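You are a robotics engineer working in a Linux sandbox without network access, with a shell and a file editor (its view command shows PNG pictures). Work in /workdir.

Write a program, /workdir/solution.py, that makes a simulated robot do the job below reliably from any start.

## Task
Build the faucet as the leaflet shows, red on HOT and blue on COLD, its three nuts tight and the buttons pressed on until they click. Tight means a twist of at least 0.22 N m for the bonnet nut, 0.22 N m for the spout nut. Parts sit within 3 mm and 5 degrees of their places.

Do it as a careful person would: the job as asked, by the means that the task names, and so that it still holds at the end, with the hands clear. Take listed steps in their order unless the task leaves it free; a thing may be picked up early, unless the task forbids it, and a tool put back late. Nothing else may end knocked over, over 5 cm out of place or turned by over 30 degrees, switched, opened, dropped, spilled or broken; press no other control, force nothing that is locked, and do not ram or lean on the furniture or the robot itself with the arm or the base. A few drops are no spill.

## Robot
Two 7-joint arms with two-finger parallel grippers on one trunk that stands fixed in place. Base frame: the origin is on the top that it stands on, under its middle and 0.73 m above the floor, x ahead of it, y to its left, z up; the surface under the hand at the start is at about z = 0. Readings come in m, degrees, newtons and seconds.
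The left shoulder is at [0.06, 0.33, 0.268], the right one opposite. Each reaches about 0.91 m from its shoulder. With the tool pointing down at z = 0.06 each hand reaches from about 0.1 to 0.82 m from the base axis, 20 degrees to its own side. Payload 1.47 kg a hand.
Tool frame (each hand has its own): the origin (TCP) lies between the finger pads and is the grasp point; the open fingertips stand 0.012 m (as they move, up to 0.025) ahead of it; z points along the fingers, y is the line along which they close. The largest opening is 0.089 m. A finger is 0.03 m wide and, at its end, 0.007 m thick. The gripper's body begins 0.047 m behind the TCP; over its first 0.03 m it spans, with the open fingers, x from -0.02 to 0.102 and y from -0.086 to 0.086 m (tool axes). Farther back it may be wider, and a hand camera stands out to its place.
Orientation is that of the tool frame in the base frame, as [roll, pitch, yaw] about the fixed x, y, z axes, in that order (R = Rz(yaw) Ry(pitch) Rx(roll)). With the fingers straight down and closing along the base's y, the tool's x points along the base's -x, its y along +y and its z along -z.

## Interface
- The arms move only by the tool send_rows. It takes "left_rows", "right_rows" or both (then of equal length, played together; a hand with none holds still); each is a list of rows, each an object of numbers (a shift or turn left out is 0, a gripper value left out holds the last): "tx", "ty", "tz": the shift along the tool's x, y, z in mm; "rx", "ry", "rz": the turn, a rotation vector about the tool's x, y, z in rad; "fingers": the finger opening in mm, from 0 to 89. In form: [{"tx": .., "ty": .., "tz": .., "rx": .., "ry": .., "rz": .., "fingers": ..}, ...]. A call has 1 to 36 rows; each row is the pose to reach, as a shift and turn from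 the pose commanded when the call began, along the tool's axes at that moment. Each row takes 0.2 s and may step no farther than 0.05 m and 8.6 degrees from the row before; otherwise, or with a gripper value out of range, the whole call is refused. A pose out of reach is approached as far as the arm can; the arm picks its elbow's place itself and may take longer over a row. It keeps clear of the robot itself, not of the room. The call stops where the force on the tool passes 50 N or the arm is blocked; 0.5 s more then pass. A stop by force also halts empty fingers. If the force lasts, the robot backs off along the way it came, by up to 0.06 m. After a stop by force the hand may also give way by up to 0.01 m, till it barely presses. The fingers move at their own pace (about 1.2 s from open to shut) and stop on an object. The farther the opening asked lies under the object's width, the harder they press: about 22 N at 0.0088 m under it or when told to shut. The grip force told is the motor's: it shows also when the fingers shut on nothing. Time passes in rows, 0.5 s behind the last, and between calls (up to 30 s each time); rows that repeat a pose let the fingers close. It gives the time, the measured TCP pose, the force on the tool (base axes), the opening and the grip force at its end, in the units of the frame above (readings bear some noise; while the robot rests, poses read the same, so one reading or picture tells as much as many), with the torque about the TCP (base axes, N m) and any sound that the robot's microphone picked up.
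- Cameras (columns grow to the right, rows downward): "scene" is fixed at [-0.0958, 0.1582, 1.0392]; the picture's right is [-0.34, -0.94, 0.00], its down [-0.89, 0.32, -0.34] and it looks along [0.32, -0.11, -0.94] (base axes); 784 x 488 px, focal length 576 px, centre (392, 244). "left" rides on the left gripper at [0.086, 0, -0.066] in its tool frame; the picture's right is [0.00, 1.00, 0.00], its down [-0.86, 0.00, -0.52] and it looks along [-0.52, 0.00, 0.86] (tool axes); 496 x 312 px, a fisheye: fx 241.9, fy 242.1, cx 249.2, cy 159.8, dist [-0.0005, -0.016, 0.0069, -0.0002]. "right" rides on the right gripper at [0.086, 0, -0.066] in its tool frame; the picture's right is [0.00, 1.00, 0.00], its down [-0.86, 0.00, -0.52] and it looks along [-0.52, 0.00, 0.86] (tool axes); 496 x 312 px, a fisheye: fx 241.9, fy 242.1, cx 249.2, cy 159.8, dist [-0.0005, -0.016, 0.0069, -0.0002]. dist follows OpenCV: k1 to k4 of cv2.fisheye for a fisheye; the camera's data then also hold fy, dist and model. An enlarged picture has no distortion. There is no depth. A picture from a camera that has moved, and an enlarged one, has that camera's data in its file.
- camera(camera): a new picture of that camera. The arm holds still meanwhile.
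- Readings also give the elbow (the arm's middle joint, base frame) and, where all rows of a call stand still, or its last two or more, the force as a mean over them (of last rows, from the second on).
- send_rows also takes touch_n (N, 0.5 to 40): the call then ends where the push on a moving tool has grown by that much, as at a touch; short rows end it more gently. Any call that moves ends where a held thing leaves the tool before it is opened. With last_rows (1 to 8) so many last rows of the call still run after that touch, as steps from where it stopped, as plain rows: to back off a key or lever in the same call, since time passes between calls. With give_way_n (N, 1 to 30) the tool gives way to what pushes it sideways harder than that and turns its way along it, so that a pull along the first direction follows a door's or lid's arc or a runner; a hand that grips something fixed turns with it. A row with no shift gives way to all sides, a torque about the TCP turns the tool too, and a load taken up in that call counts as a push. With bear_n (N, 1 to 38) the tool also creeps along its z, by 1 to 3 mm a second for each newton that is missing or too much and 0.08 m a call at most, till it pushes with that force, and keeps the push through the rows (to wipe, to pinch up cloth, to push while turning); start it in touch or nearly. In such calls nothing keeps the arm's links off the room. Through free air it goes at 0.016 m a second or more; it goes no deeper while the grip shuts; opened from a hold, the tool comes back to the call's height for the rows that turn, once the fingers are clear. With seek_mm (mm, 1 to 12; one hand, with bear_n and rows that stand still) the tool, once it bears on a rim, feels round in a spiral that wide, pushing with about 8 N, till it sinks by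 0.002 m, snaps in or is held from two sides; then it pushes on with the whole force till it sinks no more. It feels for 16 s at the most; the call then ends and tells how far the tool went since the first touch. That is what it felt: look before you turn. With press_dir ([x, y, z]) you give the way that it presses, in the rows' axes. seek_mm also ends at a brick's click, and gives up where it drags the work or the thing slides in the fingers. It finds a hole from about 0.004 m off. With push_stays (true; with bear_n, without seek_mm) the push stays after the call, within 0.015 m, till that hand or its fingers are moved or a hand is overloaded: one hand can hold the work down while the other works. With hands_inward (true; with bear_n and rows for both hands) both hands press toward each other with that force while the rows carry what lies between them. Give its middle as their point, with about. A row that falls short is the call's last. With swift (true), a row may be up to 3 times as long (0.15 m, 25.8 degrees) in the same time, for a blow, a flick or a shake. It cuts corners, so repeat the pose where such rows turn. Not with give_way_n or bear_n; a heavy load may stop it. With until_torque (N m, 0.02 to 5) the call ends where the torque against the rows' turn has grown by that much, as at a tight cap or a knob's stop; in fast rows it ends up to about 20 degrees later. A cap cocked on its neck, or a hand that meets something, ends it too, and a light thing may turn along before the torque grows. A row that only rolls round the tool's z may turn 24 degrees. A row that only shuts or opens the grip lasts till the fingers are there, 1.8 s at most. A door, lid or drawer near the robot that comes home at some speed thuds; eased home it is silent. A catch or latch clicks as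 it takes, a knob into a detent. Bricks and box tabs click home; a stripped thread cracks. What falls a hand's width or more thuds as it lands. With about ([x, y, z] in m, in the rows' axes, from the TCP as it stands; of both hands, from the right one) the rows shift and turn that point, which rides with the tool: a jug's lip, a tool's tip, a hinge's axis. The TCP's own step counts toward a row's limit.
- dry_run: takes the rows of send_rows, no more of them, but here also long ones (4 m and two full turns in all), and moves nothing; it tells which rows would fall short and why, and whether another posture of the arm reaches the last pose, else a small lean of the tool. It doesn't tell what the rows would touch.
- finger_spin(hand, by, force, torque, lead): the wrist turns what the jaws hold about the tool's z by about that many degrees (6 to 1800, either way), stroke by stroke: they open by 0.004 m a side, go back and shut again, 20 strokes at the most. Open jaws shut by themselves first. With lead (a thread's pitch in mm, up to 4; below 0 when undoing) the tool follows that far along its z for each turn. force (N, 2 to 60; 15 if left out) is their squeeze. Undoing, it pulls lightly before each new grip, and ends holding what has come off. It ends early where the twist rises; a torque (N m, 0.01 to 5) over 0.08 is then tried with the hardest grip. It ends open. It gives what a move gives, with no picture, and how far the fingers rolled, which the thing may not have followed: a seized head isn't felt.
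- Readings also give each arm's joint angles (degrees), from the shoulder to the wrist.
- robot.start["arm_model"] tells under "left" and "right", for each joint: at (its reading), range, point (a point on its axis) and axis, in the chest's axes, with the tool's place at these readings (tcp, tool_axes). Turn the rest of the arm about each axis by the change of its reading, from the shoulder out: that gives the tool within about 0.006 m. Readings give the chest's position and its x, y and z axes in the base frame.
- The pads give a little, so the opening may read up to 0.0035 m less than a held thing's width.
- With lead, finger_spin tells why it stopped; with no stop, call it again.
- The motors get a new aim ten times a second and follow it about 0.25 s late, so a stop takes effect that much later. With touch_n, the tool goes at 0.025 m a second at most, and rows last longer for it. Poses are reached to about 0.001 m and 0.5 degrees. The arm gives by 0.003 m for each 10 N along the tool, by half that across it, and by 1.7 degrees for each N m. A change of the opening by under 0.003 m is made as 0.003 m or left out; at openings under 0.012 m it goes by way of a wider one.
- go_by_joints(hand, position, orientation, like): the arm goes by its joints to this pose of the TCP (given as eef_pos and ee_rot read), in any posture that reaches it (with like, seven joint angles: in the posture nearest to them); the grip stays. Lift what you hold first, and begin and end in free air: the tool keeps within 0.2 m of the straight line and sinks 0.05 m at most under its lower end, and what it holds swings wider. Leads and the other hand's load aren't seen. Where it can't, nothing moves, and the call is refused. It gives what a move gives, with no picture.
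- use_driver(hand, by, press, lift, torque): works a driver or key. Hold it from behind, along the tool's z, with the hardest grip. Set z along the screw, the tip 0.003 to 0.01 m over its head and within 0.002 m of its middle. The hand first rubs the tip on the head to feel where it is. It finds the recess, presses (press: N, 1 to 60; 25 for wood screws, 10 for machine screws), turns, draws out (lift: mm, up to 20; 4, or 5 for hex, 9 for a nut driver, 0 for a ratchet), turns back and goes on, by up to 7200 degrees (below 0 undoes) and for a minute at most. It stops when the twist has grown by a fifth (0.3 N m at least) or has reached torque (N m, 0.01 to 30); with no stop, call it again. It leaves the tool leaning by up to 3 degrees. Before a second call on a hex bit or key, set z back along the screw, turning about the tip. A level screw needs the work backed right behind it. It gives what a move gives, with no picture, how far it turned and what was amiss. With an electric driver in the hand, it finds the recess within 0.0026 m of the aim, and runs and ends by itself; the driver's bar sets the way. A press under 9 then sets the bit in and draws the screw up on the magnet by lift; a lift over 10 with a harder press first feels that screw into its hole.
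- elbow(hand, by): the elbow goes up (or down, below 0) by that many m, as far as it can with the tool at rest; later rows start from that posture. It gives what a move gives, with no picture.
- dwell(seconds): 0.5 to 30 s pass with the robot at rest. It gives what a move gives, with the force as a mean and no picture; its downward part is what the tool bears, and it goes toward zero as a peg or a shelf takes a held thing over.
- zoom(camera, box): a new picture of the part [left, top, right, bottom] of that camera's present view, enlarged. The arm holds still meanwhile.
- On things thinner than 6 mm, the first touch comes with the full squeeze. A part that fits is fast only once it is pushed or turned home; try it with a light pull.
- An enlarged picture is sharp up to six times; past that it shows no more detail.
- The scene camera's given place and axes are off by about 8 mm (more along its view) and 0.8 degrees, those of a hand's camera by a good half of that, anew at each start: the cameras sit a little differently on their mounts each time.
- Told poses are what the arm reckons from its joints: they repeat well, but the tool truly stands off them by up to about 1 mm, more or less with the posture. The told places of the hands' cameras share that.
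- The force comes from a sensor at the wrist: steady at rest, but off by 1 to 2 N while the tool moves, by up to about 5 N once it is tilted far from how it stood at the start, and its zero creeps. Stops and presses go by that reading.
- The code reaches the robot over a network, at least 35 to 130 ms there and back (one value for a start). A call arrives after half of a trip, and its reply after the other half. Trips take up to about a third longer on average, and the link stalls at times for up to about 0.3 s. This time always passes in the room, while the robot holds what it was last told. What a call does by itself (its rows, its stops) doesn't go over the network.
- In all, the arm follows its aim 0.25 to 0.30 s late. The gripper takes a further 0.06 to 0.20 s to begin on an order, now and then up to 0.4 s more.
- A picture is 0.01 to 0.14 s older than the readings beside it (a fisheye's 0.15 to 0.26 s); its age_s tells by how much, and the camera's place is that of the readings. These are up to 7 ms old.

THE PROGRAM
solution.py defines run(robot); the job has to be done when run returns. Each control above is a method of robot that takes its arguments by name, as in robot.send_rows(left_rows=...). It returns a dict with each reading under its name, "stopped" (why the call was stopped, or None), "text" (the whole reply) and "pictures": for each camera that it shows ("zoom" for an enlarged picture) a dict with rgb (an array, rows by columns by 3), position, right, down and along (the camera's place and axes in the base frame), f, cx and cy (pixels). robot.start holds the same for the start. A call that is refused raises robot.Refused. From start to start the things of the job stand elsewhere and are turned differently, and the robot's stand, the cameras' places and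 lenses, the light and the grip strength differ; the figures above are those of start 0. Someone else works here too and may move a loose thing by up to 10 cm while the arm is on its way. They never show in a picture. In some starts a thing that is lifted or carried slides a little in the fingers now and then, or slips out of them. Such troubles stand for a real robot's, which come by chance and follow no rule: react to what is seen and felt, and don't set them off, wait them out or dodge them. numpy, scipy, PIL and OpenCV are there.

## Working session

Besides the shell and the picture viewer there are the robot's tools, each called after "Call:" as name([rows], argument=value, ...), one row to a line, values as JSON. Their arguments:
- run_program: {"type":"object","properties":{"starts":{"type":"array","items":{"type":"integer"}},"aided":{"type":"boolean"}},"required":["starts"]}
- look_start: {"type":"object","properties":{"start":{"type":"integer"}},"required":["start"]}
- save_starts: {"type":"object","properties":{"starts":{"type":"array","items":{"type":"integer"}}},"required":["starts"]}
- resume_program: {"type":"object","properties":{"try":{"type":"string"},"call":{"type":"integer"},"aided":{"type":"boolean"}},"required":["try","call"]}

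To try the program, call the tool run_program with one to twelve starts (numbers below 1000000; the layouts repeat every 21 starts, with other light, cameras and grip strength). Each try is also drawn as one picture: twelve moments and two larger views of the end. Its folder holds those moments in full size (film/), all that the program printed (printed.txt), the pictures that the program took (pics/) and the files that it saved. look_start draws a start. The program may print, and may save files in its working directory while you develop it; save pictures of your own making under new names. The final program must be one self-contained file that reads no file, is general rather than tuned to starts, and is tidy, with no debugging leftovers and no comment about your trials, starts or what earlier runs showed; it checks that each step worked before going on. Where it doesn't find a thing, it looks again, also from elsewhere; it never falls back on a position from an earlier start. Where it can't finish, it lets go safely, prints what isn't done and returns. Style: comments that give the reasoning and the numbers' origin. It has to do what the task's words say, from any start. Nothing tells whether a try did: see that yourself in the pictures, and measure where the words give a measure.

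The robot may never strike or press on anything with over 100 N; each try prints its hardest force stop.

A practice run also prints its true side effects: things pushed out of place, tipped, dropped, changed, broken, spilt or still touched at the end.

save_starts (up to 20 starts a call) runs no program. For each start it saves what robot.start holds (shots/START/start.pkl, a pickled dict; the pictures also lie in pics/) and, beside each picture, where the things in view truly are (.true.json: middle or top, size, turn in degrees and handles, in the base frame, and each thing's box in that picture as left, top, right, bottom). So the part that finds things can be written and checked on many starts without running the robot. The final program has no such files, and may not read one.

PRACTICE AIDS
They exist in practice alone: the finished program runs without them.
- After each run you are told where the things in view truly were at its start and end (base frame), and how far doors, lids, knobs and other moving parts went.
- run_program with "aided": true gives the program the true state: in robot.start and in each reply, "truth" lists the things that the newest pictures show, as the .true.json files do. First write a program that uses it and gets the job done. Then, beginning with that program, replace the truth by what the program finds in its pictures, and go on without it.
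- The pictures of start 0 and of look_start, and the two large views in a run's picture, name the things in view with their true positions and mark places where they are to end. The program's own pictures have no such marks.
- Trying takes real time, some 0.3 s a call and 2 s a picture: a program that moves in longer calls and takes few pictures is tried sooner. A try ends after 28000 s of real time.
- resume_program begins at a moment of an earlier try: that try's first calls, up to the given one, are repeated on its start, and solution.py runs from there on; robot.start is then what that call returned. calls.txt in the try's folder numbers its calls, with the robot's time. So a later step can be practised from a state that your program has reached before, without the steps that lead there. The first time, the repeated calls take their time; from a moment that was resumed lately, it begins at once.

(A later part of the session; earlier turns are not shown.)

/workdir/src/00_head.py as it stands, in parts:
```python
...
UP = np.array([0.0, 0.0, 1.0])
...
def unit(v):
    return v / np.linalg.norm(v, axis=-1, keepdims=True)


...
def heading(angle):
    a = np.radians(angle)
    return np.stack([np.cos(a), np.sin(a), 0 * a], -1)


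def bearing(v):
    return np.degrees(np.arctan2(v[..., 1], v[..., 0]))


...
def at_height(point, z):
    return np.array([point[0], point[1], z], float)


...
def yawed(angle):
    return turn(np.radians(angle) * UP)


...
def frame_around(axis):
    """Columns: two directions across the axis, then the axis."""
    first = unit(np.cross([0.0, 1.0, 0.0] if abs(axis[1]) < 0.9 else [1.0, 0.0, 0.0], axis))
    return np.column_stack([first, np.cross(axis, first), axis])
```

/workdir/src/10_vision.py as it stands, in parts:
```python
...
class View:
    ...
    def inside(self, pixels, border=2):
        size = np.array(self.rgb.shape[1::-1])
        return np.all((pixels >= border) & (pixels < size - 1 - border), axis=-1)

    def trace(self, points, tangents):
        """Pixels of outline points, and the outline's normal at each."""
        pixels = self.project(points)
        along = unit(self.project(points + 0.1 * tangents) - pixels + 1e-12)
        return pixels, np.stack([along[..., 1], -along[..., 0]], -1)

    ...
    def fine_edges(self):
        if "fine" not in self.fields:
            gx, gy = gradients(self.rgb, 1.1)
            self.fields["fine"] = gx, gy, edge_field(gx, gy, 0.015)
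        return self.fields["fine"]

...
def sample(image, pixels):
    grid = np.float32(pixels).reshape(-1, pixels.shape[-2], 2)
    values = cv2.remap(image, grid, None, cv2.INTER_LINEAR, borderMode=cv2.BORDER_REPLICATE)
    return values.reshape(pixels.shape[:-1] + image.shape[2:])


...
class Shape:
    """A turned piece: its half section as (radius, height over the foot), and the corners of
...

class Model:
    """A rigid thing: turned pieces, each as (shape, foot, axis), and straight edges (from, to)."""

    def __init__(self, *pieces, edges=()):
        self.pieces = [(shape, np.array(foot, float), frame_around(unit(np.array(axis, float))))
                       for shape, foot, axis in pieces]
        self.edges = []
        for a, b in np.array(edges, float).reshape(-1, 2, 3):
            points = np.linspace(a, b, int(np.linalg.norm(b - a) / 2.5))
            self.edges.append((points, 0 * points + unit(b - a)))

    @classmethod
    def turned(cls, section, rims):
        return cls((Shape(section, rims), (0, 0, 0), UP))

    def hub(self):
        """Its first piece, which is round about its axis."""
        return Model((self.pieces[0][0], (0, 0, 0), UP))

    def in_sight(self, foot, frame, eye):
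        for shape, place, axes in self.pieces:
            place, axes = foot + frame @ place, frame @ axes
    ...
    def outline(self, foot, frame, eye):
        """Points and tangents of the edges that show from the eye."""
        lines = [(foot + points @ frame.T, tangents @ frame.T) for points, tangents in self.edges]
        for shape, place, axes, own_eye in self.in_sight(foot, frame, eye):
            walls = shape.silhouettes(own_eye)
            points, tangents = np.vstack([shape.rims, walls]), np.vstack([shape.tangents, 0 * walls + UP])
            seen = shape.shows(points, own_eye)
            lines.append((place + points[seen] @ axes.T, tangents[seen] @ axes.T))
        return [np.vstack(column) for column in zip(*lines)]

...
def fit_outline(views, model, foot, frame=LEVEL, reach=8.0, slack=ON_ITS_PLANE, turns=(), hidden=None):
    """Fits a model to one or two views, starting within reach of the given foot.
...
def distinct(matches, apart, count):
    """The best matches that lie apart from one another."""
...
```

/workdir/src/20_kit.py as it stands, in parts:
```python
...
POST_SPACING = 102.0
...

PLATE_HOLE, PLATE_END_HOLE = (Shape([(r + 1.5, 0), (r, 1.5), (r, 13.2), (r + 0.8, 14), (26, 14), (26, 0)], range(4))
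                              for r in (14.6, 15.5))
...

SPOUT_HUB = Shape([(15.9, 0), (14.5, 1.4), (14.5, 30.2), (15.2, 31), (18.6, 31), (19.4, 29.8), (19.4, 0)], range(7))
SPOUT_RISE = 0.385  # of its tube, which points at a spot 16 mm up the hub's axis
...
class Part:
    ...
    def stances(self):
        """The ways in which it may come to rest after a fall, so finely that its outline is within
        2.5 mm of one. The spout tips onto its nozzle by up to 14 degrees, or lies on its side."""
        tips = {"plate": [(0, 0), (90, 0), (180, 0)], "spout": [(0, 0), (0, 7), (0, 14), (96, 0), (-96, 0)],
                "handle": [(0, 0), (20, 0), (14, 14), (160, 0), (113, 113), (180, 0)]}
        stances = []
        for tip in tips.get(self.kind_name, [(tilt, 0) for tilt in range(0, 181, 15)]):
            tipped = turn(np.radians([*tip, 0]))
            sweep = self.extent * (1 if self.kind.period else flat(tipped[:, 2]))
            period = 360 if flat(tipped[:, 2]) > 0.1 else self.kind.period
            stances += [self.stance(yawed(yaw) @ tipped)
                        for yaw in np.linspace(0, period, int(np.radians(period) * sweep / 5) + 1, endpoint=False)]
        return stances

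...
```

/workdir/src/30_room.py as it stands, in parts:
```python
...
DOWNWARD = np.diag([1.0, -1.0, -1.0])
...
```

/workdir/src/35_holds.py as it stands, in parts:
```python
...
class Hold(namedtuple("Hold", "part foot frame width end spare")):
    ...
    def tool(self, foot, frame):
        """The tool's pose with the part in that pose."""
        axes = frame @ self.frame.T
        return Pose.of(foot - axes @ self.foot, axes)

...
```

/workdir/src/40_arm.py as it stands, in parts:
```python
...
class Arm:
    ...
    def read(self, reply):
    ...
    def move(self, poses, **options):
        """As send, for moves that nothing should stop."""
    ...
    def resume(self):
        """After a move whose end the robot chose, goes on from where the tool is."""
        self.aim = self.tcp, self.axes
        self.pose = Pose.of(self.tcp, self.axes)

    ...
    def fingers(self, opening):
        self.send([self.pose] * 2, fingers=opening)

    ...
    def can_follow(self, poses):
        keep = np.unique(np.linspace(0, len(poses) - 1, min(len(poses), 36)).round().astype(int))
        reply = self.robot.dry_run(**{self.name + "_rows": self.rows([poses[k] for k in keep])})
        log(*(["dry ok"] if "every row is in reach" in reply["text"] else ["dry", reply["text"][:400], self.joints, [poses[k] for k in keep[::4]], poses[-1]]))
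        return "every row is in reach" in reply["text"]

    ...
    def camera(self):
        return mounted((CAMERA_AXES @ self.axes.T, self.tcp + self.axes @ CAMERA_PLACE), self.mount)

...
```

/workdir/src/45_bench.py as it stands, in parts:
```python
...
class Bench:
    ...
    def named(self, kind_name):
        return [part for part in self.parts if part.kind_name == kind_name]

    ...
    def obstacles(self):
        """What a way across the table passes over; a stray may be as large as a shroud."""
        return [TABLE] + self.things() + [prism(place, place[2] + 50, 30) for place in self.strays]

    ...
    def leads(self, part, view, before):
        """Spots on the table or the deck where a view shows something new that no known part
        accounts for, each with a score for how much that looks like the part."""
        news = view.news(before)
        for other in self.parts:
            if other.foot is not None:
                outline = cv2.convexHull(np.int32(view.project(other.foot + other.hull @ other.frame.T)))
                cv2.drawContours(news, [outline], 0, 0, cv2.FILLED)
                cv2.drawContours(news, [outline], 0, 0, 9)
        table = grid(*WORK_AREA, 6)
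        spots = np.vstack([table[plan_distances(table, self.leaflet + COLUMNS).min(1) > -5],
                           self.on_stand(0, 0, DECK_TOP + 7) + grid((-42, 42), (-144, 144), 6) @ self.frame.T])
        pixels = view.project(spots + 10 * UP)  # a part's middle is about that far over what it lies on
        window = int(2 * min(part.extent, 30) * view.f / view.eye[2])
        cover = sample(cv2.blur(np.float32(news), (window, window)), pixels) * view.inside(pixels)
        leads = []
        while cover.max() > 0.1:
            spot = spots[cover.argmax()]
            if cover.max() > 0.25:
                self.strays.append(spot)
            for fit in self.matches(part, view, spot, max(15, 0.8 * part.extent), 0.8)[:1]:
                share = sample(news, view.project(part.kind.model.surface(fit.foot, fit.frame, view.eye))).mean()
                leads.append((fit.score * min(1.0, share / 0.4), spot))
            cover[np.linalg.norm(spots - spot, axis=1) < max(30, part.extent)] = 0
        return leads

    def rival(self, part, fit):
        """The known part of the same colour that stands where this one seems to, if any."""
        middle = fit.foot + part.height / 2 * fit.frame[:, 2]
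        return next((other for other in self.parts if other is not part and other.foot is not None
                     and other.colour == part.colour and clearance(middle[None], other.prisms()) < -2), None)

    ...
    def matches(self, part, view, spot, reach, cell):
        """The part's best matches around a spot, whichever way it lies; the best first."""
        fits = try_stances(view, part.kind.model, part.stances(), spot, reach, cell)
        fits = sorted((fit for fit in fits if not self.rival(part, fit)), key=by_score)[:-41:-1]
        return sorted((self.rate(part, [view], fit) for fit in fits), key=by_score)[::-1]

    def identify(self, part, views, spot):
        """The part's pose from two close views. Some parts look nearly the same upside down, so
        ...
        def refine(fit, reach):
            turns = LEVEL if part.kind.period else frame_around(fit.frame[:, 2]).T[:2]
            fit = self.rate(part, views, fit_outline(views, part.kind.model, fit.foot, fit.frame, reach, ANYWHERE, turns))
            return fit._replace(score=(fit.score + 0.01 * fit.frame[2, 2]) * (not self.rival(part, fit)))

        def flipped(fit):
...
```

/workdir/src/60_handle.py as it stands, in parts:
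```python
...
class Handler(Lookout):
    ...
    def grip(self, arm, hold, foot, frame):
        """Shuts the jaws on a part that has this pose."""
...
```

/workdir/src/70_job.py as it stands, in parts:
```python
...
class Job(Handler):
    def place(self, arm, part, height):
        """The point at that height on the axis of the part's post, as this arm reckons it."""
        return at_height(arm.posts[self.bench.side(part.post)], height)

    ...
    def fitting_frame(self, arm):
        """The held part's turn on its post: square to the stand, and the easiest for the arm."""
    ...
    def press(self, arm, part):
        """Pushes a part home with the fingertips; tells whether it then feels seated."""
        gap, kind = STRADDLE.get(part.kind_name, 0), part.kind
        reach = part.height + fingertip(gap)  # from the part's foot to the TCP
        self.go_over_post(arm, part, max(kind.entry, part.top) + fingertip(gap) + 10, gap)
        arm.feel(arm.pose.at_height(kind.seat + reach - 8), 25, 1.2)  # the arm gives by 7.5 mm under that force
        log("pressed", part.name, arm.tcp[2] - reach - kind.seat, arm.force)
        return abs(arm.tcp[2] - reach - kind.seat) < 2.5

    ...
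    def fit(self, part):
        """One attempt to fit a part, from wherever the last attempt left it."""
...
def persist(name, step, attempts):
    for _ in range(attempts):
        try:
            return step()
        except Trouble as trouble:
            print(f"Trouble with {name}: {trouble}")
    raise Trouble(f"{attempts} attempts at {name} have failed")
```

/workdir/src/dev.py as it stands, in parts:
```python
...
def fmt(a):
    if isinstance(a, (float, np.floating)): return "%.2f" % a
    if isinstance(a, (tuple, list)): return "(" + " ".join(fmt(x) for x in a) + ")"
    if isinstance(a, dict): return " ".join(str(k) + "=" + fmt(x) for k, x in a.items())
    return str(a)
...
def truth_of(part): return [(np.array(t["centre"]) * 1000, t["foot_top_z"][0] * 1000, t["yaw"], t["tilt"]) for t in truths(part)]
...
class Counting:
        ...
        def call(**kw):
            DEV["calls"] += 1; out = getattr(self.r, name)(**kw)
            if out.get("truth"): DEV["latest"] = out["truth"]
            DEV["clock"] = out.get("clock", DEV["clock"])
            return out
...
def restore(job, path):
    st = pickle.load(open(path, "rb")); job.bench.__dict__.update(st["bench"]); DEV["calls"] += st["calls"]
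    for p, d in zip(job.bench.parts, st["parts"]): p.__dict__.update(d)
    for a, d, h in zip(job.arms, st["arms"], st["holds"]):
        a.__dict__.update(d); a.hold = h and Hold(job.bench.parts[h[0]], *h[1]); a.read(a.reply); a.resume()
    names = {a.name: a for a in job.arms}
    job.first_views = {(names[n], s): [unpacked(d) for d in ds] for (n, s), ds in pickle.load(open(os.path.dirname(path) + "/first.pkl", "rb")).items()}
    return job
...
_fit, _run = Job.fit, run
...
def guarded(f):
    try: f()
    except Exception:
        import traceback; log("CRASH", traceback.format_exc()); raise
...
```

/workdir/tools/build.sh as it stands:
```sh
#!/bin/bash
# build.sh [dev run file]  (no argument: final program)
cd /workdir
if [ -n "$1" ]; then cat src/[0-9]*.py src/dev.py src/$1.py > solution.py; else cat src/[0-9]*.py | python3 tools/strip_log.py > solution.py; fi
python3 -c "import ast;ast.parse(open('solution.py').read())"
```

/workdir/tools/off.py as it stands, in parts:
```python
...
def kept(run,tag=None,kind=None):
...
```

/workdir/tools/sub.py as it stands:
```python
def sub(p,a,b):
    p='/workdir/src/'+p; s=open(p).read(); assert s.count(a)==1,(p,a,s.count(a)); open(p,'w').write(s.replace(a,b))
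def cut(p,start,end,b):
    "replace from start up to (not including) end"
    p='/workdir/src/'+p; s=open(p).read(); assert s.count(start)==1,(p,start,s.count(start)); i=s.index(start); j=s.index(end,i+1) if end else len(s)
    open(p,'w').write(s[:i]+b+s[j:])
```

View /workdir/v/a.png

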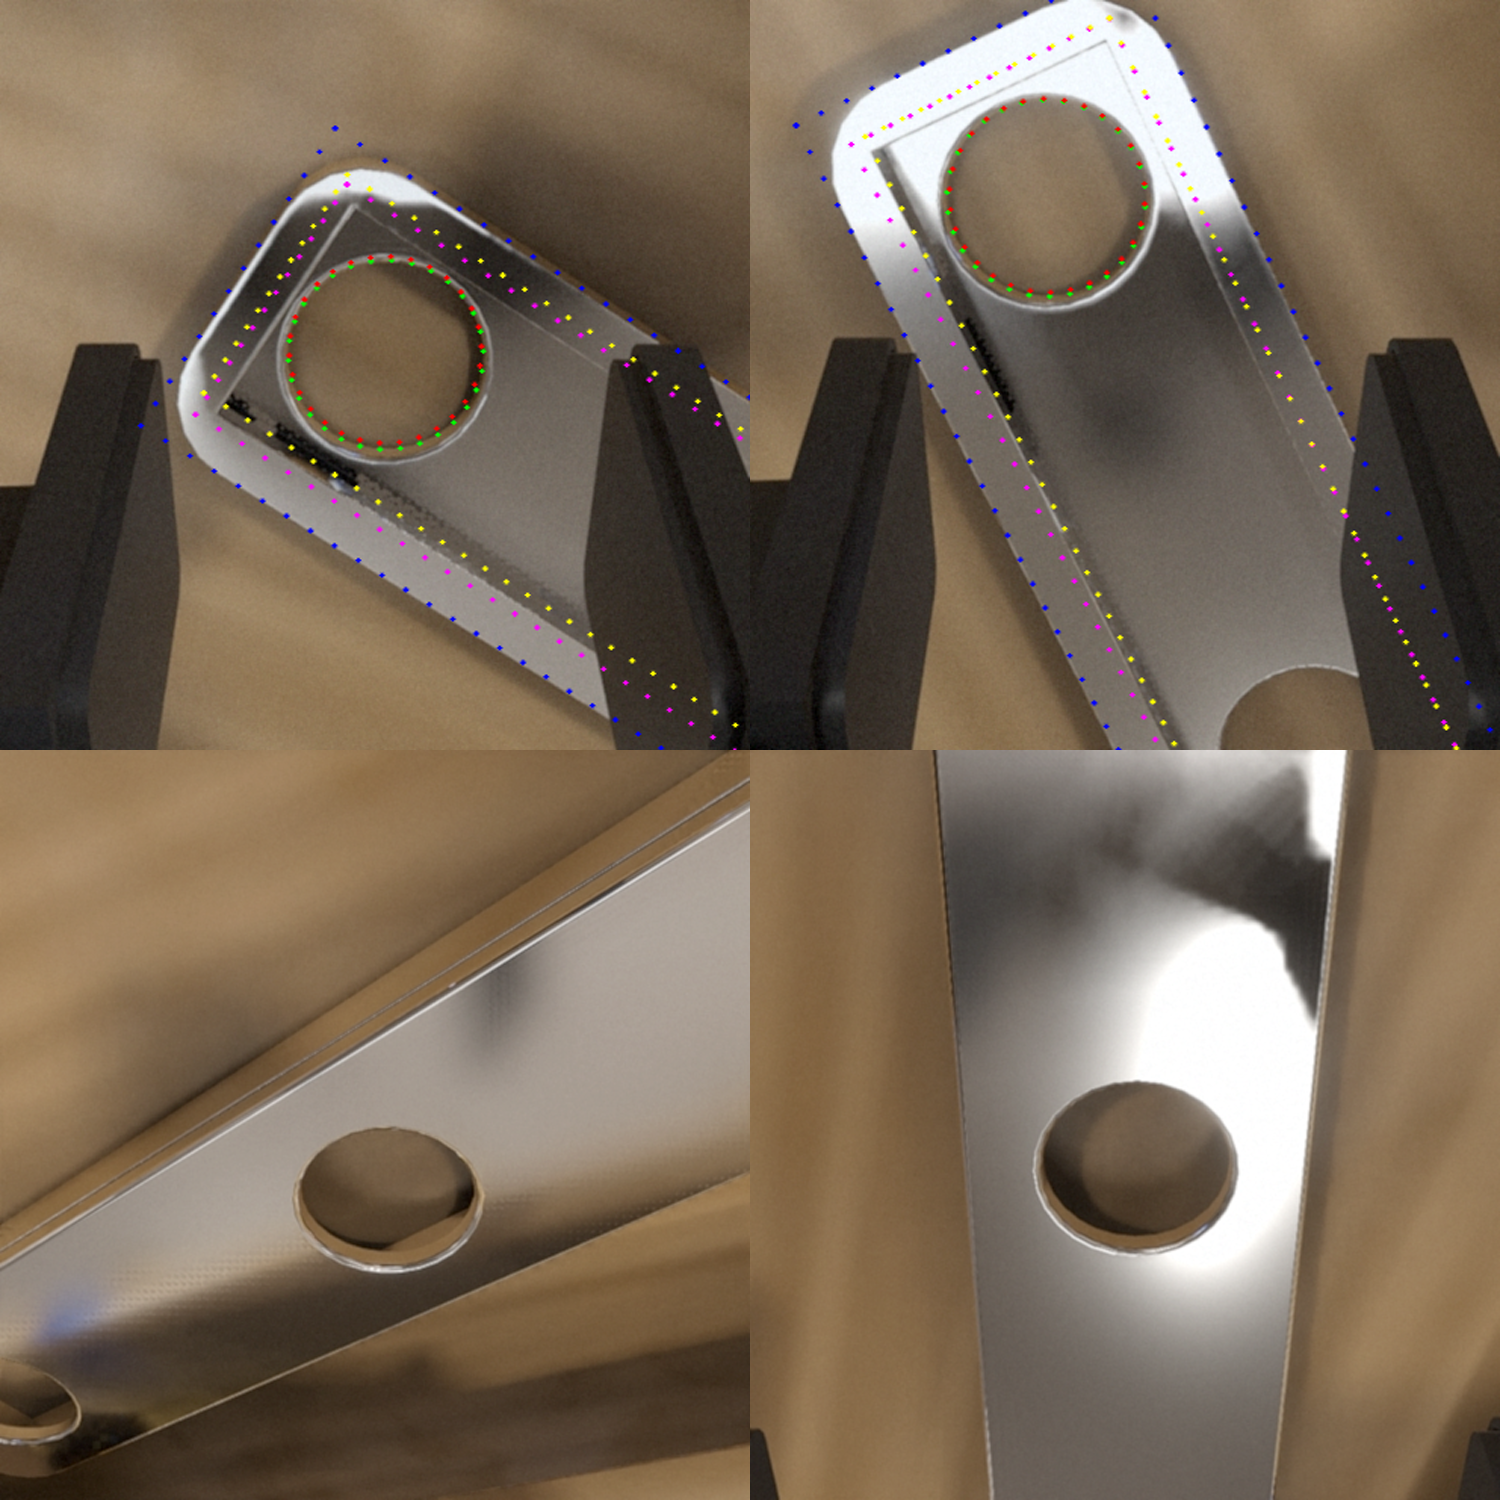

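```bash
cd /workdir; cat > /tmp/v.py <<'EOF'
exec(open('/workdir/tools/off.py').read())
KK=kept('035_start22'); K={k[0].split(':')[1]:k[2] for k in KK}
def sc(v,pts,tan):
    px,n=v.trace(pts,tan); ins=v.inside(px); gx,gy,_=v.fine_edges()
    return np.linalg.norm(sample(gx,px)*n[:,:1]+sample(gy,px)*n[:,1:],axis=1)[ins].mean() if ins.any() else 0
views=[]
for c,mid,yaw in (('133',(166,24),77),('145',(166,24),77),('157',(181,23),86)):
    v=K[c]; fr=yawed(yaw)@DOWNWARD; M=Model(*[(Shape([(r,11),(r,14),(26,14),(26,11)],(0,1)),(x,0,0),UP) for x,r in ((-102,15.5),(0,14.6),(102,15.5))],edges=[((-115,y,1),(115,y,1)) for y in (-26.5,26.5)])
    f=fit_outline([v],M,np.array([*mid,14.]),fr,6,turns=[UP]); _print(f.score,f.foot,bearing(f.frame[:,0])); views.append((v,f))
a=np.arange(0,360,6.)
for z in (8,9,10,11,12,13,14):
    _print('z',z,np.array([1000*np.mean([sc(v,f.foot+(np.array([-102,0,z])+r*heading(a))@f.frame.T,heading(a+90)@f.frame.T) for v,f in views[::2]]) for r in np.arange(15,18.1,0.25)]).round())
X=np.array([1.,0,0]); Y=np.array([0,1.,0])
for z in (0,1,10,13):
  for s in (-1,1):
    ys=np.r_[np.arange(17,21,.5),np.arange(25,28.5,.5)]
    _print('y z',z,s,np.array([1000*np.mean([sc(v,f.foot+np.linspace((-115,s*y,z),(-40,s*y,z),40)@f.frame.T,np.tile(X@f.frame.T,(40,1))) for v,f in views[::2]]) for y in ys]).round())
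  xs=np.r_[np.arange(119,123,.5),np.arange(127,130.5,.5)]
  _print('x z',z,np.array([1000*np.mean([sc(v,f.foot+np.linspace((-x,-14,z),(-x,14,z),20)@f.frame.T,np.tile(Y@f.frame.T,(20,1))) for v,f in views[::2]]) for x in xs]).round())
_print(ys,xs)
EOF
python3 /tmp/v.py
```

```text
0.42929580533238754 [164.7  24.2  14. ] 76.90878380706845
0.04151312349903149 [159.6  30.7  14. ] 77.3064866011435
0.5580958141292552 [180.7  23.4  14.3] 85.79599916071153
z 8 [ 78. 111. 160. 195. 198. 162. 146. 170. 202. 189. 146. 112.  89.]
z 9 [ 84. 117. 156. 188. 189. 162. 172. 177. 174. 167. 153. 130. 111.]
z 10 [ 87. 135. 165. 170. 161. 172. 194. 192. 163. 138. 132. 138. 133.]
z 11 [ 75. 134. 168. 161. 148. 176. 199. 192. 161. 131. 116. 124. 135.]
z 12 [ 89. 115. 143. 149. 167. 184. 187. 177. 160. 140. 113. 107. 126.]
z 13 [ 99. 114. 110. 135. 177. 194. 181. 158. 150. 147. 124.  97. 112.]
z 14 [ 96. 101. 110. 135. 162. 183. 178. 157. 144. 139. 134. 111.  94.]
y z 0 -1 [ 53.  45.  34.  29.  78.  60.  36.  22.  45.  96.  68. 152. 111. 165.  67.]
y z 0 1 [ 52.  94. 155. 154. 113.  71.  20.   8.   8.  25.  72. 125. 134. 126.  36.]
x z 0 [ 65.  44. 121.  56. 195.  80.   9.   8. 107. 262. 125. 373. 261.  32.  20.]
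y z 1 -1 [ 52.  44.  35.  34.  77.  52.  36.  23.  55.  99.  63. 156.  94. 167.  65.]
y z 1 1 [ 48.  75. 120. 180. 101. 106.  50.  11.   9.  15.  46. 109. 108. 133. 104.]
x z 1 [ 59.  49. 138.  27. 199.  58.   7.   8. 127. 262.  96. 383. 249.  32.  20.]
y z 10 -1 [ 51.  58.  41.  22.  52.  42.  41.  27.  71. 113.  99.  62.  82. 100. 118.]
y z 10 1 [ 93. 106. 103.  96.  51.  73. 111. 178.  10.   9.  10.  11.   8.   9.  23.]
x z 10 [ 92. 107. 173. 164.  36.   8.   8.   7. 264. 118. 214. 286. 189.  59.  23.]
y z 13 -1 [ 55.  58.  24.  21.  58.  42.  38.  30.  65. 137.  58.  66.  55.  87. 128.]
y z 13 1 [ 66.  86.  88. 107. 110.  68.  68.  96.   7.   9.  12.  10.   9.  10.  11.]
x z 13 [129.  50. 206. 102.  19.   7.   6.   7. 253.  47. 243. 220. 190.  72.  23.]
[17.  17.5 18.  18.5 19.  19.5 20.  20.5 25.  25.5 26.  26.5 27.  27.5 28. ] [119.  119.5 120.  120.5 121.  121.5 122.  122.5 127.  127.5 128.  128.5 129.  129.5 130. ]
```

```bash
cd /workdir
cat > /tmp/e3.py <<'EOF'
exec(open('/workdir/tools/sub.py').read())
cut('10_vision.py','class Model:','    @classmethod\n    def turned','''class Model:
    """A rigid thing: turned pieces, each as (shape, foot, axis), and straight edges (from, to).
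    If it has an underside, those edges show from below instead."""

    def __init__(self, *pieces, edges=(), underside=()):
        def sampled(lines):
            return [(points, 0 * points + unit(b - a)) for a, b in np.array(lines, float).reshape(-1, 2, 3)
                    for points in [np.linspace(a, b, int(np.linalg.norm(b - a) / 2.5))]]

        self.pieces = [(shape, np.array(foot, float), frame_around(unit(np.array(axis, float))))
                       for shape, foot, axis in pieces]
        self.edges, self.underside = sampled(edges), sampled(underside or edges)

''')
sub('10_vision.py','''        lines = [(foot + points @ frame.T, tangents @ frame.T) for points, tangents in self.edges]
''','''        edges = self.edges if (eye - foot) @ frame[:, 2] > 0 else self.underside
        lines = [(foot + points @ frame.T, tangents @ frame.T) for points, tangents in edges]
''')
cut('20_kit.py','PLATE_HOLE, PLATE_END_HOLE','SPOUT_HUB =','''
def rectangle(x, y, z, corner=0):
    """Its four sides, each stopping short of a rounded corner."""
    return [((corner - x, side * y, z), (x - corner, side * y, z)) for side in (-1, 1)] \\
        + [((side * x, corner - y, z), (side * x, y - corner, z)) for side in (-1, 1)]


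PLATE_HOLE, PLATE_END_HOLE = (Shape([(r + 1.2, 10.2), (r, 11.4), (r, 13.2), (r + 0.8, 14), (26, 14), (25, 10.2)], range(4))
                              for r in (14.6, 15.5))
PLATE = Model((PLATE_HOLE, (0, 0, 0), UP), *[(PLATE_END_HOLE, (x, 0, 0), UP) for x in (-POST_SPACING, POST_SPACING)],
              edges=rectangle(129, 27, 13, 13), underside=rectangle(128.5, 26.5, 0.5, 13) + rectangle(121, 18.8, 0))

''')
sub('45_bench.py','leads.append((fit.score * min(1.0, share / 0.4), spot))','leads.append((fit.score * min(1.0, share / 0.4), at_height(fit.foot + fit.frame @ part.centre, spot[2])))')
sub('45_bench.py','''            return fit._replace(score=(fit.score + 0.01 * fit.frame[2, 2]) * (not self.rival(part, fit)))
''','''            possible = (fit.foot + part.hull @ fit.frame.T)[:, 2].min() > -6 and not self.rival(part, fit)
            return fit._replace(score=(fit.score + 0.01 * fit.frame[2, 2]) * possible)
''')
sub('70_job.py','''kind.seat + reach - 8), 25, 1.2)  # the arm gives by 7.5 mm under that force''','''kind.seat + reach - 14), 25, 1.2)  # the arm gives by 8 mm under that force''')
open('/workdir/src/dev_drop.py','w').write('''
_lower, FORCED = Job.lower, set()
def lower(self, arm):
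    part = arm.hold.part
    rng = np.random.default_rng(int(abs(arm.posts[0][0] + arm.tcp[1]) * 1000) + SEED)
    if part.name in FORCED or rng.random() > CHANCE.get(part.kind_name, CHANCE["other"]): return _lower(self, arm)
    FORCED.add(part.name)
    goal = arm.hold.tool(self.place(arm, part, part.kind.entry + 15), self.fitting_frame(arm))
    route = arm.route(goal, self.bench.obstacles())
    if not arm.can_follow(route): return _lower(self, arm)
    k = rng.integers(1, len(route))
    if k > 20: arm.move(route[:k - 20]); route = route[k - 20:]; k = 20
    rows = arm.rows(route[:k + 1])
    for r in rows[k - 1:]: r["fingers"] = float(arm.hold.width + 8)
    arm.call("send_rows", **{arm.name + "_rows": rows}); arm.resume()
    log("FORCED", part.name, k, len(route), route[k - 1].tcp + route[k - 1].axes @ arm.hold.foot)
    arm.fingers(0)
    log("STILL HELD"); return _lower(self, arm)
Job.lower = lower
def build(self):
    persist("the survey", self.survey, 3)
    for part in self.bench.parts:
        if part.kind_name in ("handle", "button") and not [p for p in self.bench.named("cartridge") if p.post == part.post][0].done: continue
        if part.kind_name == "spout nut" and not self.bench.named("spout")[0].done: continue
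        for arm in self.arms: arm.heard = ""
        try: persist("the " + part.name, lambda: self.fit(part), 4)
        except Trouble as t: self.robot.camera(camera="scene"); log("FAILED", part.name, truth_of(part))
Job.build = build
SEED, CHANCE = 1, {"other": 0.6}
def run(robot): guarded(lambda: _run(Counting(robot)))
''')
EOF
python3 /tmp/e3.py; cat > /tmp/v.py <<'EOF'
exec(open('/workdir/tools/off.py').read())
def log(*a): _print(*[fmt(x) for x in a])
class Fake:
    start=pickle.load(open('/workdir/shots/0/start.pkl','rb'))
job=restore(Job(Fake()),'/workdir/runs/035_start22/state_111.pkl'); b=job.bench; p=b.parts[0]
for c,k,v,rest in kept('035_start22','wide'):
    t=time.time(); m=b.matches(p,v,rest[0],132,0.7); log(c,[(f.score,f.foot,f.frame[2,2]) for f,_ in distinct([(f,0) for f in m],20,3)],time.time()-t)
K=kept('035_start22','pair')
for i in (0,2):
    f=b.identify(p,[K[i][2],K[i+1][2]],np.array([(166,24,0.),0,(181,23,0.)][i])); log(f.score,f.foot,f.frame[:,2],bearing(f.frame[:,0]))
for c,k,v,rest in kept('035','look','plate'):
    f=fit_outline([v],PLATE,rest[0],rest[1],6,turns=[UP]); log(c,f.score,f.foot)
for c,k,v,rest in kept('035','after','plate'):
    f=fit_outline([v],PLATE,at_height(rest[0],63),rest[1],2,np.diag([.5,.5,2]),turns=[UP]); log(c,f.score,f.foot)
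EOF
python3 /tmp/v.py
```

```text
035s22:125 ((0.51 [167.3  33.9  14. ] -1.00) (0.50 [257.8 -58.7  28. ] 0.00) (0.50 [172.  -19.9  28. ] 0.00)) 3.08
035s22:161 ((0.62 [294.5  16.2  28. ] 0.00) (0.57 [180.6  30.3  14. ] -1.00) (0.54 [279.7 -14.   28. ] 0.00)) 3.10
ways ((0.83 177) (0.82 177) (0.70 5))
0.83 [165.9  24.4  14. ] [-0.  0. -1.] 76.90
ways ((0.71 178) (0.70 177) (0.00 9))
0.71 [181.1  23.9  14.4] [-0.  0. -1.] 85.67
035s22:94 0.73 [224.8  19.7  -0.5]
035s22:104 0.70 [181.9  30.   -0.2]
035s22:133 0.47 [144.  -77.4  -5.1]
035s22:145 0.12 [182.5 -45.7  -5.2]
035s22:157 0.25 [177.4 -47.   -5.1]
035s29:92 0.71 [164.7 -17.8  -0.2]
035s5:88 0.49 [211.8  20.   -0. ]
035s5:98 0.56 [188.8  14.1   0. ]
035s6:88 0.70 [210.3 -71.9  -0.3]
035s22:115 0.21 [310.2   0.7  60.6]
035s29:106 0.44 [310.2  -0.6  61.9]
035s5:112 0.43 [309.7   1.2  62.4]
035s6:102 0.47 [360.9 -49.7  61.4]
```

```bash
cd /workdir; python3 - <<'EOF'
exec(open('/workdir/tools/sub.py').read())
sub('20_kit.py','''tips = {"plate": [(0, 0), (90, 0), (180, 0)],''','''tips = {"plate": [(0, 0), (180, 0)],''')
sub('dev_drop.py','{"other": 0.6}','{"other": 0.6, "plate": 1}')
EOF
tools/build.sh dev_drop
```

```text
(no output)
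```

Call:
run_program(starts=[1,2,3,4], aided=true)

```text
start 1: the program ran to its end; ended at 2444 s after 1246 calls; force stops 0; side effects: none; picture: runs/036_start1/film.png
truly, at the start (base frame, m): cover plate middle [0.223, 0.018, 0.007], turned -76.0 degrees; valve seal middle [0.089, -0.14, 0.007], turned -87.0 degrees; hot cartridge middle [0.155, 0.222, 0.037], turned -104.0 degrees; valve shroud middle [0.259, -0.172, 0.025], turned -69.0 degrees; cross handle middle [0.389, 0.096, 0.008], turned -95.0 degrees; valve seal middle [0.148, -0.224, 0.007], turned -108.0 degrees; cold cartridge middle [0.179, 0.32, 0.037], turned -104.0 degrees; valve shroud middle [0.194, -0.311, 0.025], turned -105.0 degrees; cross handle middle [0.459, 0.294, 0.008], turned -32.0 degrees; spray diverter middle [0.167, 0.271, 0.022], turned -104.0 degrees; bearing ring middle [0.425, -0.289, 0.004], turned -70.0 degrees; swivel spout middle [0.378, 0.409, 0.056], turned -90.0 degrees; bonnet nut middle [0.262, 0.211, 0.009], turned -114.0 degrees; hot button middle [0.335, -0.24, 0.006], turned -83.0 degrees; bonnet nut middle [0.261, 0.275, 0.009], turned -85.0 degrees; cold button middle [0.4, -0.108, 0.006], turned -81.0 degrees
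truly, at the end (base frame, m): cover plate middle [0.31, 0.001, 0.07], turned -90.0 degrees; hot cartridge middle [0.31, 0.102, 0.119], turned -177.0 degrees; valve shroud middle [0.31, 0.102, 0.102], turned -45.0 degrees; cross handle middle [0.309, -0.102, 0.126], turned -91.0 degrees; cold cartridge middle [0.31, -0.102, 0.119], turned -159.0 degrees; valve shroud middle [0.302, -0.326, 0.025], turned 98.0 degrees; cross handle middle [0.31, 0.102, 0.135], turned 180.0 degrees; spray diverter middle [0.31, 0.001, 0.116], turned -102.0 degrees; bearing ring middle [0.477, -0.021, 0.004], turned 25.0 degrees; swivel spout middle [0.235, 0.057, 0.056], turned 29.0 degrees; bonnet nut middle [0.31, 0.102, 0.109], turned 171.0 degrees; hot button middle [0.367, -0.098, 0.006], turned -70.0 degrees; bonnet nut middle [0.31, -0.102, 0.109], turned -106.0 degrees; cold button middle [0.31, -0.102, 0.149], turned -36.0 degrees; spout nut middle [0.435, -0.216, 0.011], turned -70.0 degrees; garden tank middle [0.317, -0.74, 0.036], turned -90.0 degrees
Trouble with the plate: it slipped out of the fingers
Trouble with the diverter: it slipped out of the fingers
Trouble with the cold seal: it slipped out of the fingers
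Trouble with the hot cartridge: it slipped out of the fingers
Trouble with the ring: it slipped out of the fingers
Trouble with the ring: it slipped out of the fingers
Trouble with the ring: no hand can get there
Trouble with the ring: no hand can get there
Trouble with the hot bonnet nut: it slipped out of the fingers
Trouble with the cold bonnet nut: it slipped out of the fingers
Trouble with the spout: it slipped out of the fingers
Trouble with the spout: it is not on its post
Trouble with the spout: no hand can get there
Trouble with the spout: no hand can get there
Trouble with the cold shroud: it slipped out of the fingers
Trouble with the cold shroud: no hand can get there
Trouble with the cold shroud: no hand can get there
Trouble with the cold shroud: no hand can get there
Trouble with the cold handle: it slipped out of the fingers
Trouble with the cold handle: it is not on its post
Trouble with the cold handle: it is nowhere to be seen
Trouble with the cold handle: it is nowhere to be seen
Trouble with the hot button: it slipped out of the fingers
Trouble with the hot button: the arm fell short of its goal
Trouble with the hot button: no hand can get there
Trouble with the hot button: no hand can get there
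Not done: ring, spout, cold shroud, spout nut, cold handle, hot button

start 2: the program ran to its end; ended at 2026 s after 982 calls; force stops 0; side effects: none; picture: runs/036_start2/film.png
truly, at the start (base frame, m): cover plate middle [0.249, -0.087, 0.007], turned -119.0 degrees; valve seal middle [0.235, -0.245, 0.007], turned -82.0 degrees; hot cartridge middle [0.201, 0.153, 0.037], turned -105.0 degrees; valve shroud middle [0.295, -0.269, 0.025], turned -86.0 degrees; cross handle middle [0.403, 0.135, 0.008], turned -43.0 degrees; valve seal middle [0.167, -0.273, 0.007], turned -79.0 degrees; cold cartridge middle [0.226, 0.25, 0.037], turned -105.0 degrees; valve shroud middle [0.315, -0.372, 0.025], turned -114.0 degrees; cross handle middle [0.5, 0.163, 0.008], turned -69.0 degrees; spray diverter middle [0.213, 0.201, 0.022], turned -105.0 degrees; bearing ring middle [0.457, -0.365, 0.004], turned -78.0 degrees; swivel spout middle [0.28, 0.342, 0.056], turned -100.0 degrees; bonnet nut middle [0.306, 0.138, 0.009], turned -86.0 degrees; hot button middle [0.355, -0.31, 0.006], turned -124.0 degrees; bonnet nut middle [0.306, 0.24, 0.009], turned -74.0 degrees; cold button middle [0.413, -0.253, 0.006], turned -57.0 degrees
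truly, at the end (base frame, m): cover plate middle [0.361, -0.051, 0.07], turned 90.0 degrees; valve seal middle [0.361, -0.151, 0.08], turned -31.0 degrees; hot cartridge middle [0.275, 0.139, 0.014], turned 34.0 degrees; valve shroud middle [0.361, 0.052, 0.102], turned -61.0 degrees; cross handle middle [0.36, -0.152, 0.135], turned -90.0 degrees; valve seal middle [0.36, 0.053, 0.08], turned -50.0 degrees; cold cartridge middle [0.36, -0.152, 0.119], turned -127.0 degrees; valve shroud middle [0.36, -0.151, 0.102], turned -54.0 degrees; cross handle middle [0.5, 0.163, 0.008], turned -69.0 degrees; spray diverter middle [0.361, -0.05, 0.116], turned -129.0 degrees; bearing ring middle [0.36, -0.05, 0.081], turned -30.0 degrees; swivel spout middle [0.276, -0.049, 0.123], turned -91.0 degrees; bonnet nut middle [0.36, -0.152, 0.109], turned 96.0 degrees; hot button middle [0.355, -0.31, 0.006], turned -124.0 degrees; bonnet nut middle [0.36, 0.052, 0.11], turned -83.0 degrees; cold button middle [-0.059, -0.179, 0.009], turned 10.0 degrees
Trouble with the plate: it slipped out of the fingers
Trouble with the hot cartridge: it slipped out of the fingers
Trouble with the hot cartridge: it slipped out of the fingers
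Trouble with the hot cartridge: it is not where it was seen
Trouble with the hot cartridge: it is not where it was seen
Trouble with the cold cartridge: it slipped out of the fingers
Trouble with the ring: it slipped out of the fingers
Trouble with the hot bonnet nut: the fingers did not close on it
Trouble with the hot bonnet nut: it is not where it was seen
Trouble with the hot bonnet nut: it does not get tight
Trouble with the hot bonnet nut: the arm fell short of its goal
Trouble with the cold bonnet nut: it slipped out of the fingers
Trouble with the spout: it slipped out of the fingers
Trouble with the spout nut: it slipped out of the fingers
Trouble with the spout nut: no hand can get there
Trouble with the spout nut: no hand can get there
Trouble with the spout nut: no hand can get there
Trouble with the cold button: it slipped out of the fingers
Trouble with the cold button: it is nowhere to be seen
Trouble with the cold button: it is nowhere to be seen
Trouble with the cold button: it is nowhere to be seen
Not done: hot cartridge, hot bonnet nut, spout nut, hot handle, hot button, cold button

start 3: the program ran to its end; ended at 1530 s after 884 calls; force stops 3, the hardest at 54 N; side effects: none; picture: runs/036_start3/film.png
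truly, at the start (base frame, m): cover plate middle [0.221, -0.075, 0.007], turned -110.0 degrees; valve seal middle [0.108, -0.133, 0.007], turned -126.0 degrees; hot cartridge middle [0.191, 0.173, 0.037], turned -107.0 degrees; valve shroud middle [0.333, -0.265, 0.025], turned -87.0 degrees; cross handle middle [0.448, 0.072, 0.008], turned -36.0 degrees; valve seal middle [0.194, -0.295, 0.007], turned -91.0 degrees; cold cartridge middle [0.22, 0.269, 0.037], turned -107.0 degrees; valve shroud middle [0.327, -0.346, 0.025], turned -71.0 degrees; cross handle middle [0.429, 0.238, 0.008], turned -71.0 degrees; spray diverter middle [0.205, 0.221, 0.022], turned -107.0 degrees; bearing ring middle [0.525, -0.343, 0.004], turned -73.0 degrees; swivel spout middle [0.382, 0.363, 0.056], turned -77.0 degrees; bonnet nut middle [0.312, 0.159, 0.009], turned -73.0 degrees; hot button middle [0.464, -0.251, 0.006], turned -119.0 degrees; bonnet nut middle [0.304, 0.241, 0.009], turned -69.0 degrees; cold button middle [0.404, -0.219, 0.006], turned -83.0 degrees
truly, at the end (base frame, m): cover plate middle [0.36, -0.05, 0.07], turned -90.0 degrees; valve seal middle [0.312, -0.019, 0.007], turned 128.0 degrees; hot cartridge middle [0.36, 0.052, 0.119], turned -96.0 degrees; valve shroud middle [0.36, 0.051, 0.102], turned -45.0 degrees; cross handle middle [0.399, 0.2, 0.008], turned -90.0 degrees; valve seal middle [0.361, -0.152, 0.08], turned -104.0 degrees; cold cartridge middle [0.36, -0.152, 0.119], turned -163.0 degrees; valve shroud middle [0.36, -0.152, 0.102], turned -25.0 degrees; cross handle middle [0.36, 0.052, 0.135], turned -89.0 degrees; spray diverter middle [0.305, 0.112, 0.006], turned -82.0 degrees; bearing ring middle [0.36, -0.05, 0.081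], turned 119.0 degrees; swivel spout middle [0.2, -0.001, 0.025], turned -151.0 degrees; bonnet nut middle [0.36, -0.152, 0.109], turned 42.0 degrees; hot button middle [0.36, 0.052, 0.149], turned -80.0 degrees; bonnet nut middle [0.36, 0.052, 0.109], turned -86.0 degrees; cold button middle [0.36, -0.152, 0.149], turned 54.0 degrees
Trouble with the plate: it slipped out of the fingers
Trouble with the diverter: it slipped out of the fingers
Trouble with the diverter: stopped in row 4 (left hand): the force on the tool passed its limit at 50 N (the readings are from after the stop); the commanded pose is now the measured one
Trouble with the diverter: stopped in row 4 (left hand): the force on the tool passed its limit at 50 N (the readings are from after the stop); the commanded pose is now the measured one
Trouble with the diverter: stopped in row 4 (left hand): the force on the tool passed its limit at 54 N (the readings are from after the stop); the commanded pose is now the measured one
Trouble with the hot seal: it slipped out of the fingers
Trouble with the hot seal: no hand can get there
Trouble with the hot seal: no hand can get there
Trouble with the hot seal: no hand can get there
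Trouble with the hot cartridge: it slipped out of the fingers
Trouble with the cold cartridge: it slipped out of the fingers
Trouble with the cold cartridge: it is not where it was seen
Trouble with the cold cartridge: it is not where it was seen
Trouble with the ring: it slipped out of the fingers
Trouble with the cold bonnet nut: it slipped out of the fingers
Trouble with the cold bonnet nut: no hand can get there
Trouble with the spout: it found no way there; nothing moved
Trouble with the spout: the fingers did not close on it
Trouble with the spout: the fingers did not close on it
Trouble with the spout: the fingers did not close on it
Trouble with the hot handle: it slipped out of the fingers
Trouble with the cold handle: the arm cannot rise
Trouble with the cold handle: it found no way there; nothing moved
Trouble with the cold handle: it found no way there; nothing moved
Trouble with the cold handle: it found no way there; nothing moved
Not done: diverter, hot seal, spout, spout nut, cold handle

start 4: the program ran to its end; ended at 2331 s after 1272 calls; force stops 0; side effects: none; picture: runs/036_start4/film.png
truly, at the start (base frame, m): cover plate middle [0.157, -0.025, 0.007], turned -73.0 degrees; valve seal middle [0.194, -0.207, 0.007], turned -128.0 degrees; hot cartridge middle [0.162, 0.202, 0.037], turned -95.0 degrees; valve shroud middle [0.251, -0.209, 0.025], turned -89.0 degrees; cross handle middle [0.406, 0.173, 0.008], turned -70.0 degrees; valve seal middle [0.145, -0.225, 0.007], turned -85.0 degrees; cold cartridge middle [0.17, 0.302, 0.037], turned -95.0 degrees; valve shroud middle [0.277, -0.311, 0.025], turned -101.0 degrees; cross handle middle [0.406, 0.284, 0.008], turned -20.0 degrees; spray diverter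 middle [0.166, 0.252, 0.022], turned -95.0 degrees; bearing ring middle [0.413, -0.201, 0.004], turned -119.0 degrees; swivel spout middle [0.27, 0.39, 0.056], turned -90.0 degrees; bonnet nut middle [0.238, 0.2, 0.009], turned -105.0 degrees; hot button middle [0.424, -0.266, 0.006], turned -106.0 degrees; bonnet nut middle [0.257, 0.298, 0.009], turned -93.0 degrees; cold button middle [0.4, -0.104, 0.006], turned -118.0 degrees
truly, at the end (base frame, m): cover plate middle [0.31, 0.0, 0.07], turned -90.0 degrees; valve seal middle [0.188, -0.187, 0.009], turned -167.0 degrees; hot cartridge middle [0.31, 0.102, 0.119], turned 14.0 degrees; valve shroud middle [0.31, 0.102, 0.102], turned -59.0 degrees; cross handle middle [0.325, -0.275, 0.008], turned -120.0 degrees; cold cartridge middle [0.31, -0.102, 0.119], turned 94.0 degrees; valve shroud middle [0.318, -0.098, 0.13], turned 101.0 degrees; cross handle middle [0.31, 0.101, 0.135], turned -90.0 degrees; spray diverter middle [0.284, 0.161, 0.006], turned 97.0 degrees; bearing ring middle [0.31, 0.0, 0.081], turned -30.0 degrees; swivel spout middle [0.154, -0.017, 0.025], turned -30.0 degrees; bonnet nut middle [0.31, 0.102, 0.109], turned 7.0 degrees; hot button middle [0.31, 0.102, 0.149], turned -56.0 degrees; bonnet nut middle [0.477, -0.011, 0.009], turned -78.0 degrees; cold button middle [0.423, -0.275, 0.006], turned -120.0 degrees; spout nut middle [0.493, -0.191, 0.011], turned -85.0 degrees
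Trouble with the plate: it slipped out of the fingers
Trouble with the diverter: it is not where it was seen
Trouble with the diverter: it slipped out of the fingers
Trouble with the diverter: it is not where it was seen
Trouble with the diverter: it is not where it was seen
Trouble with the cold seal: it slipped out of the fingers
Trouble with the cold seal: the arm cannot rise
Trouble with the cold seal: the arm cannot rise
Trouble with the cold seal: the arm cannot rise
Trouble with the hot cartridge: it slipped out of the fingers
Trouble with the ring: it slipped out of the fingers
Trouble with the ring: no hand can get there
Trouble with the hot bonnet nut: it slipped out of the fingers
Trouble with the cold bonnet nut: it slipped out of the fingers
Trouble with the cold bonnet nut: no hand can get there
Trouble with the cold bonnet nut: no hand can get there
Trouble with the cold bonnet nut: no hand can get there
Trouble with the spout: it slipped out of the fingers
Trouble with the spout: it does not go onto its post
Trouble with the spout: the fingers did not close on it
Trouble with the spout: the fingers did not close on it
Trouble with the cold shroud: it slipped out of the fingers
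Trouble with the cold shroud: it is nowhere to be seen
Trouble with the cold shroud: it is not where it was seen
Trouble with the cold shroud: it is not where it was seen
Trouble with the cold handle: it slipped out of the fingers
Trouble with the cold handle: no hand can get there
Trouble with the cold handle: it does not go onto its post
Trouble with the cold handle: it does not go onto its post
Trouble with the cold button: it does not go onto its post
Trouble with the cold button: it does not go onto its post
Trouble with the cold button: it does not go onto its post
Trouble with the cold button: it does not go onto its post
Not done: diverter, cold seal, cold bonnet nut, spout, cold shroud, spout nut, cold handle, cold button
```

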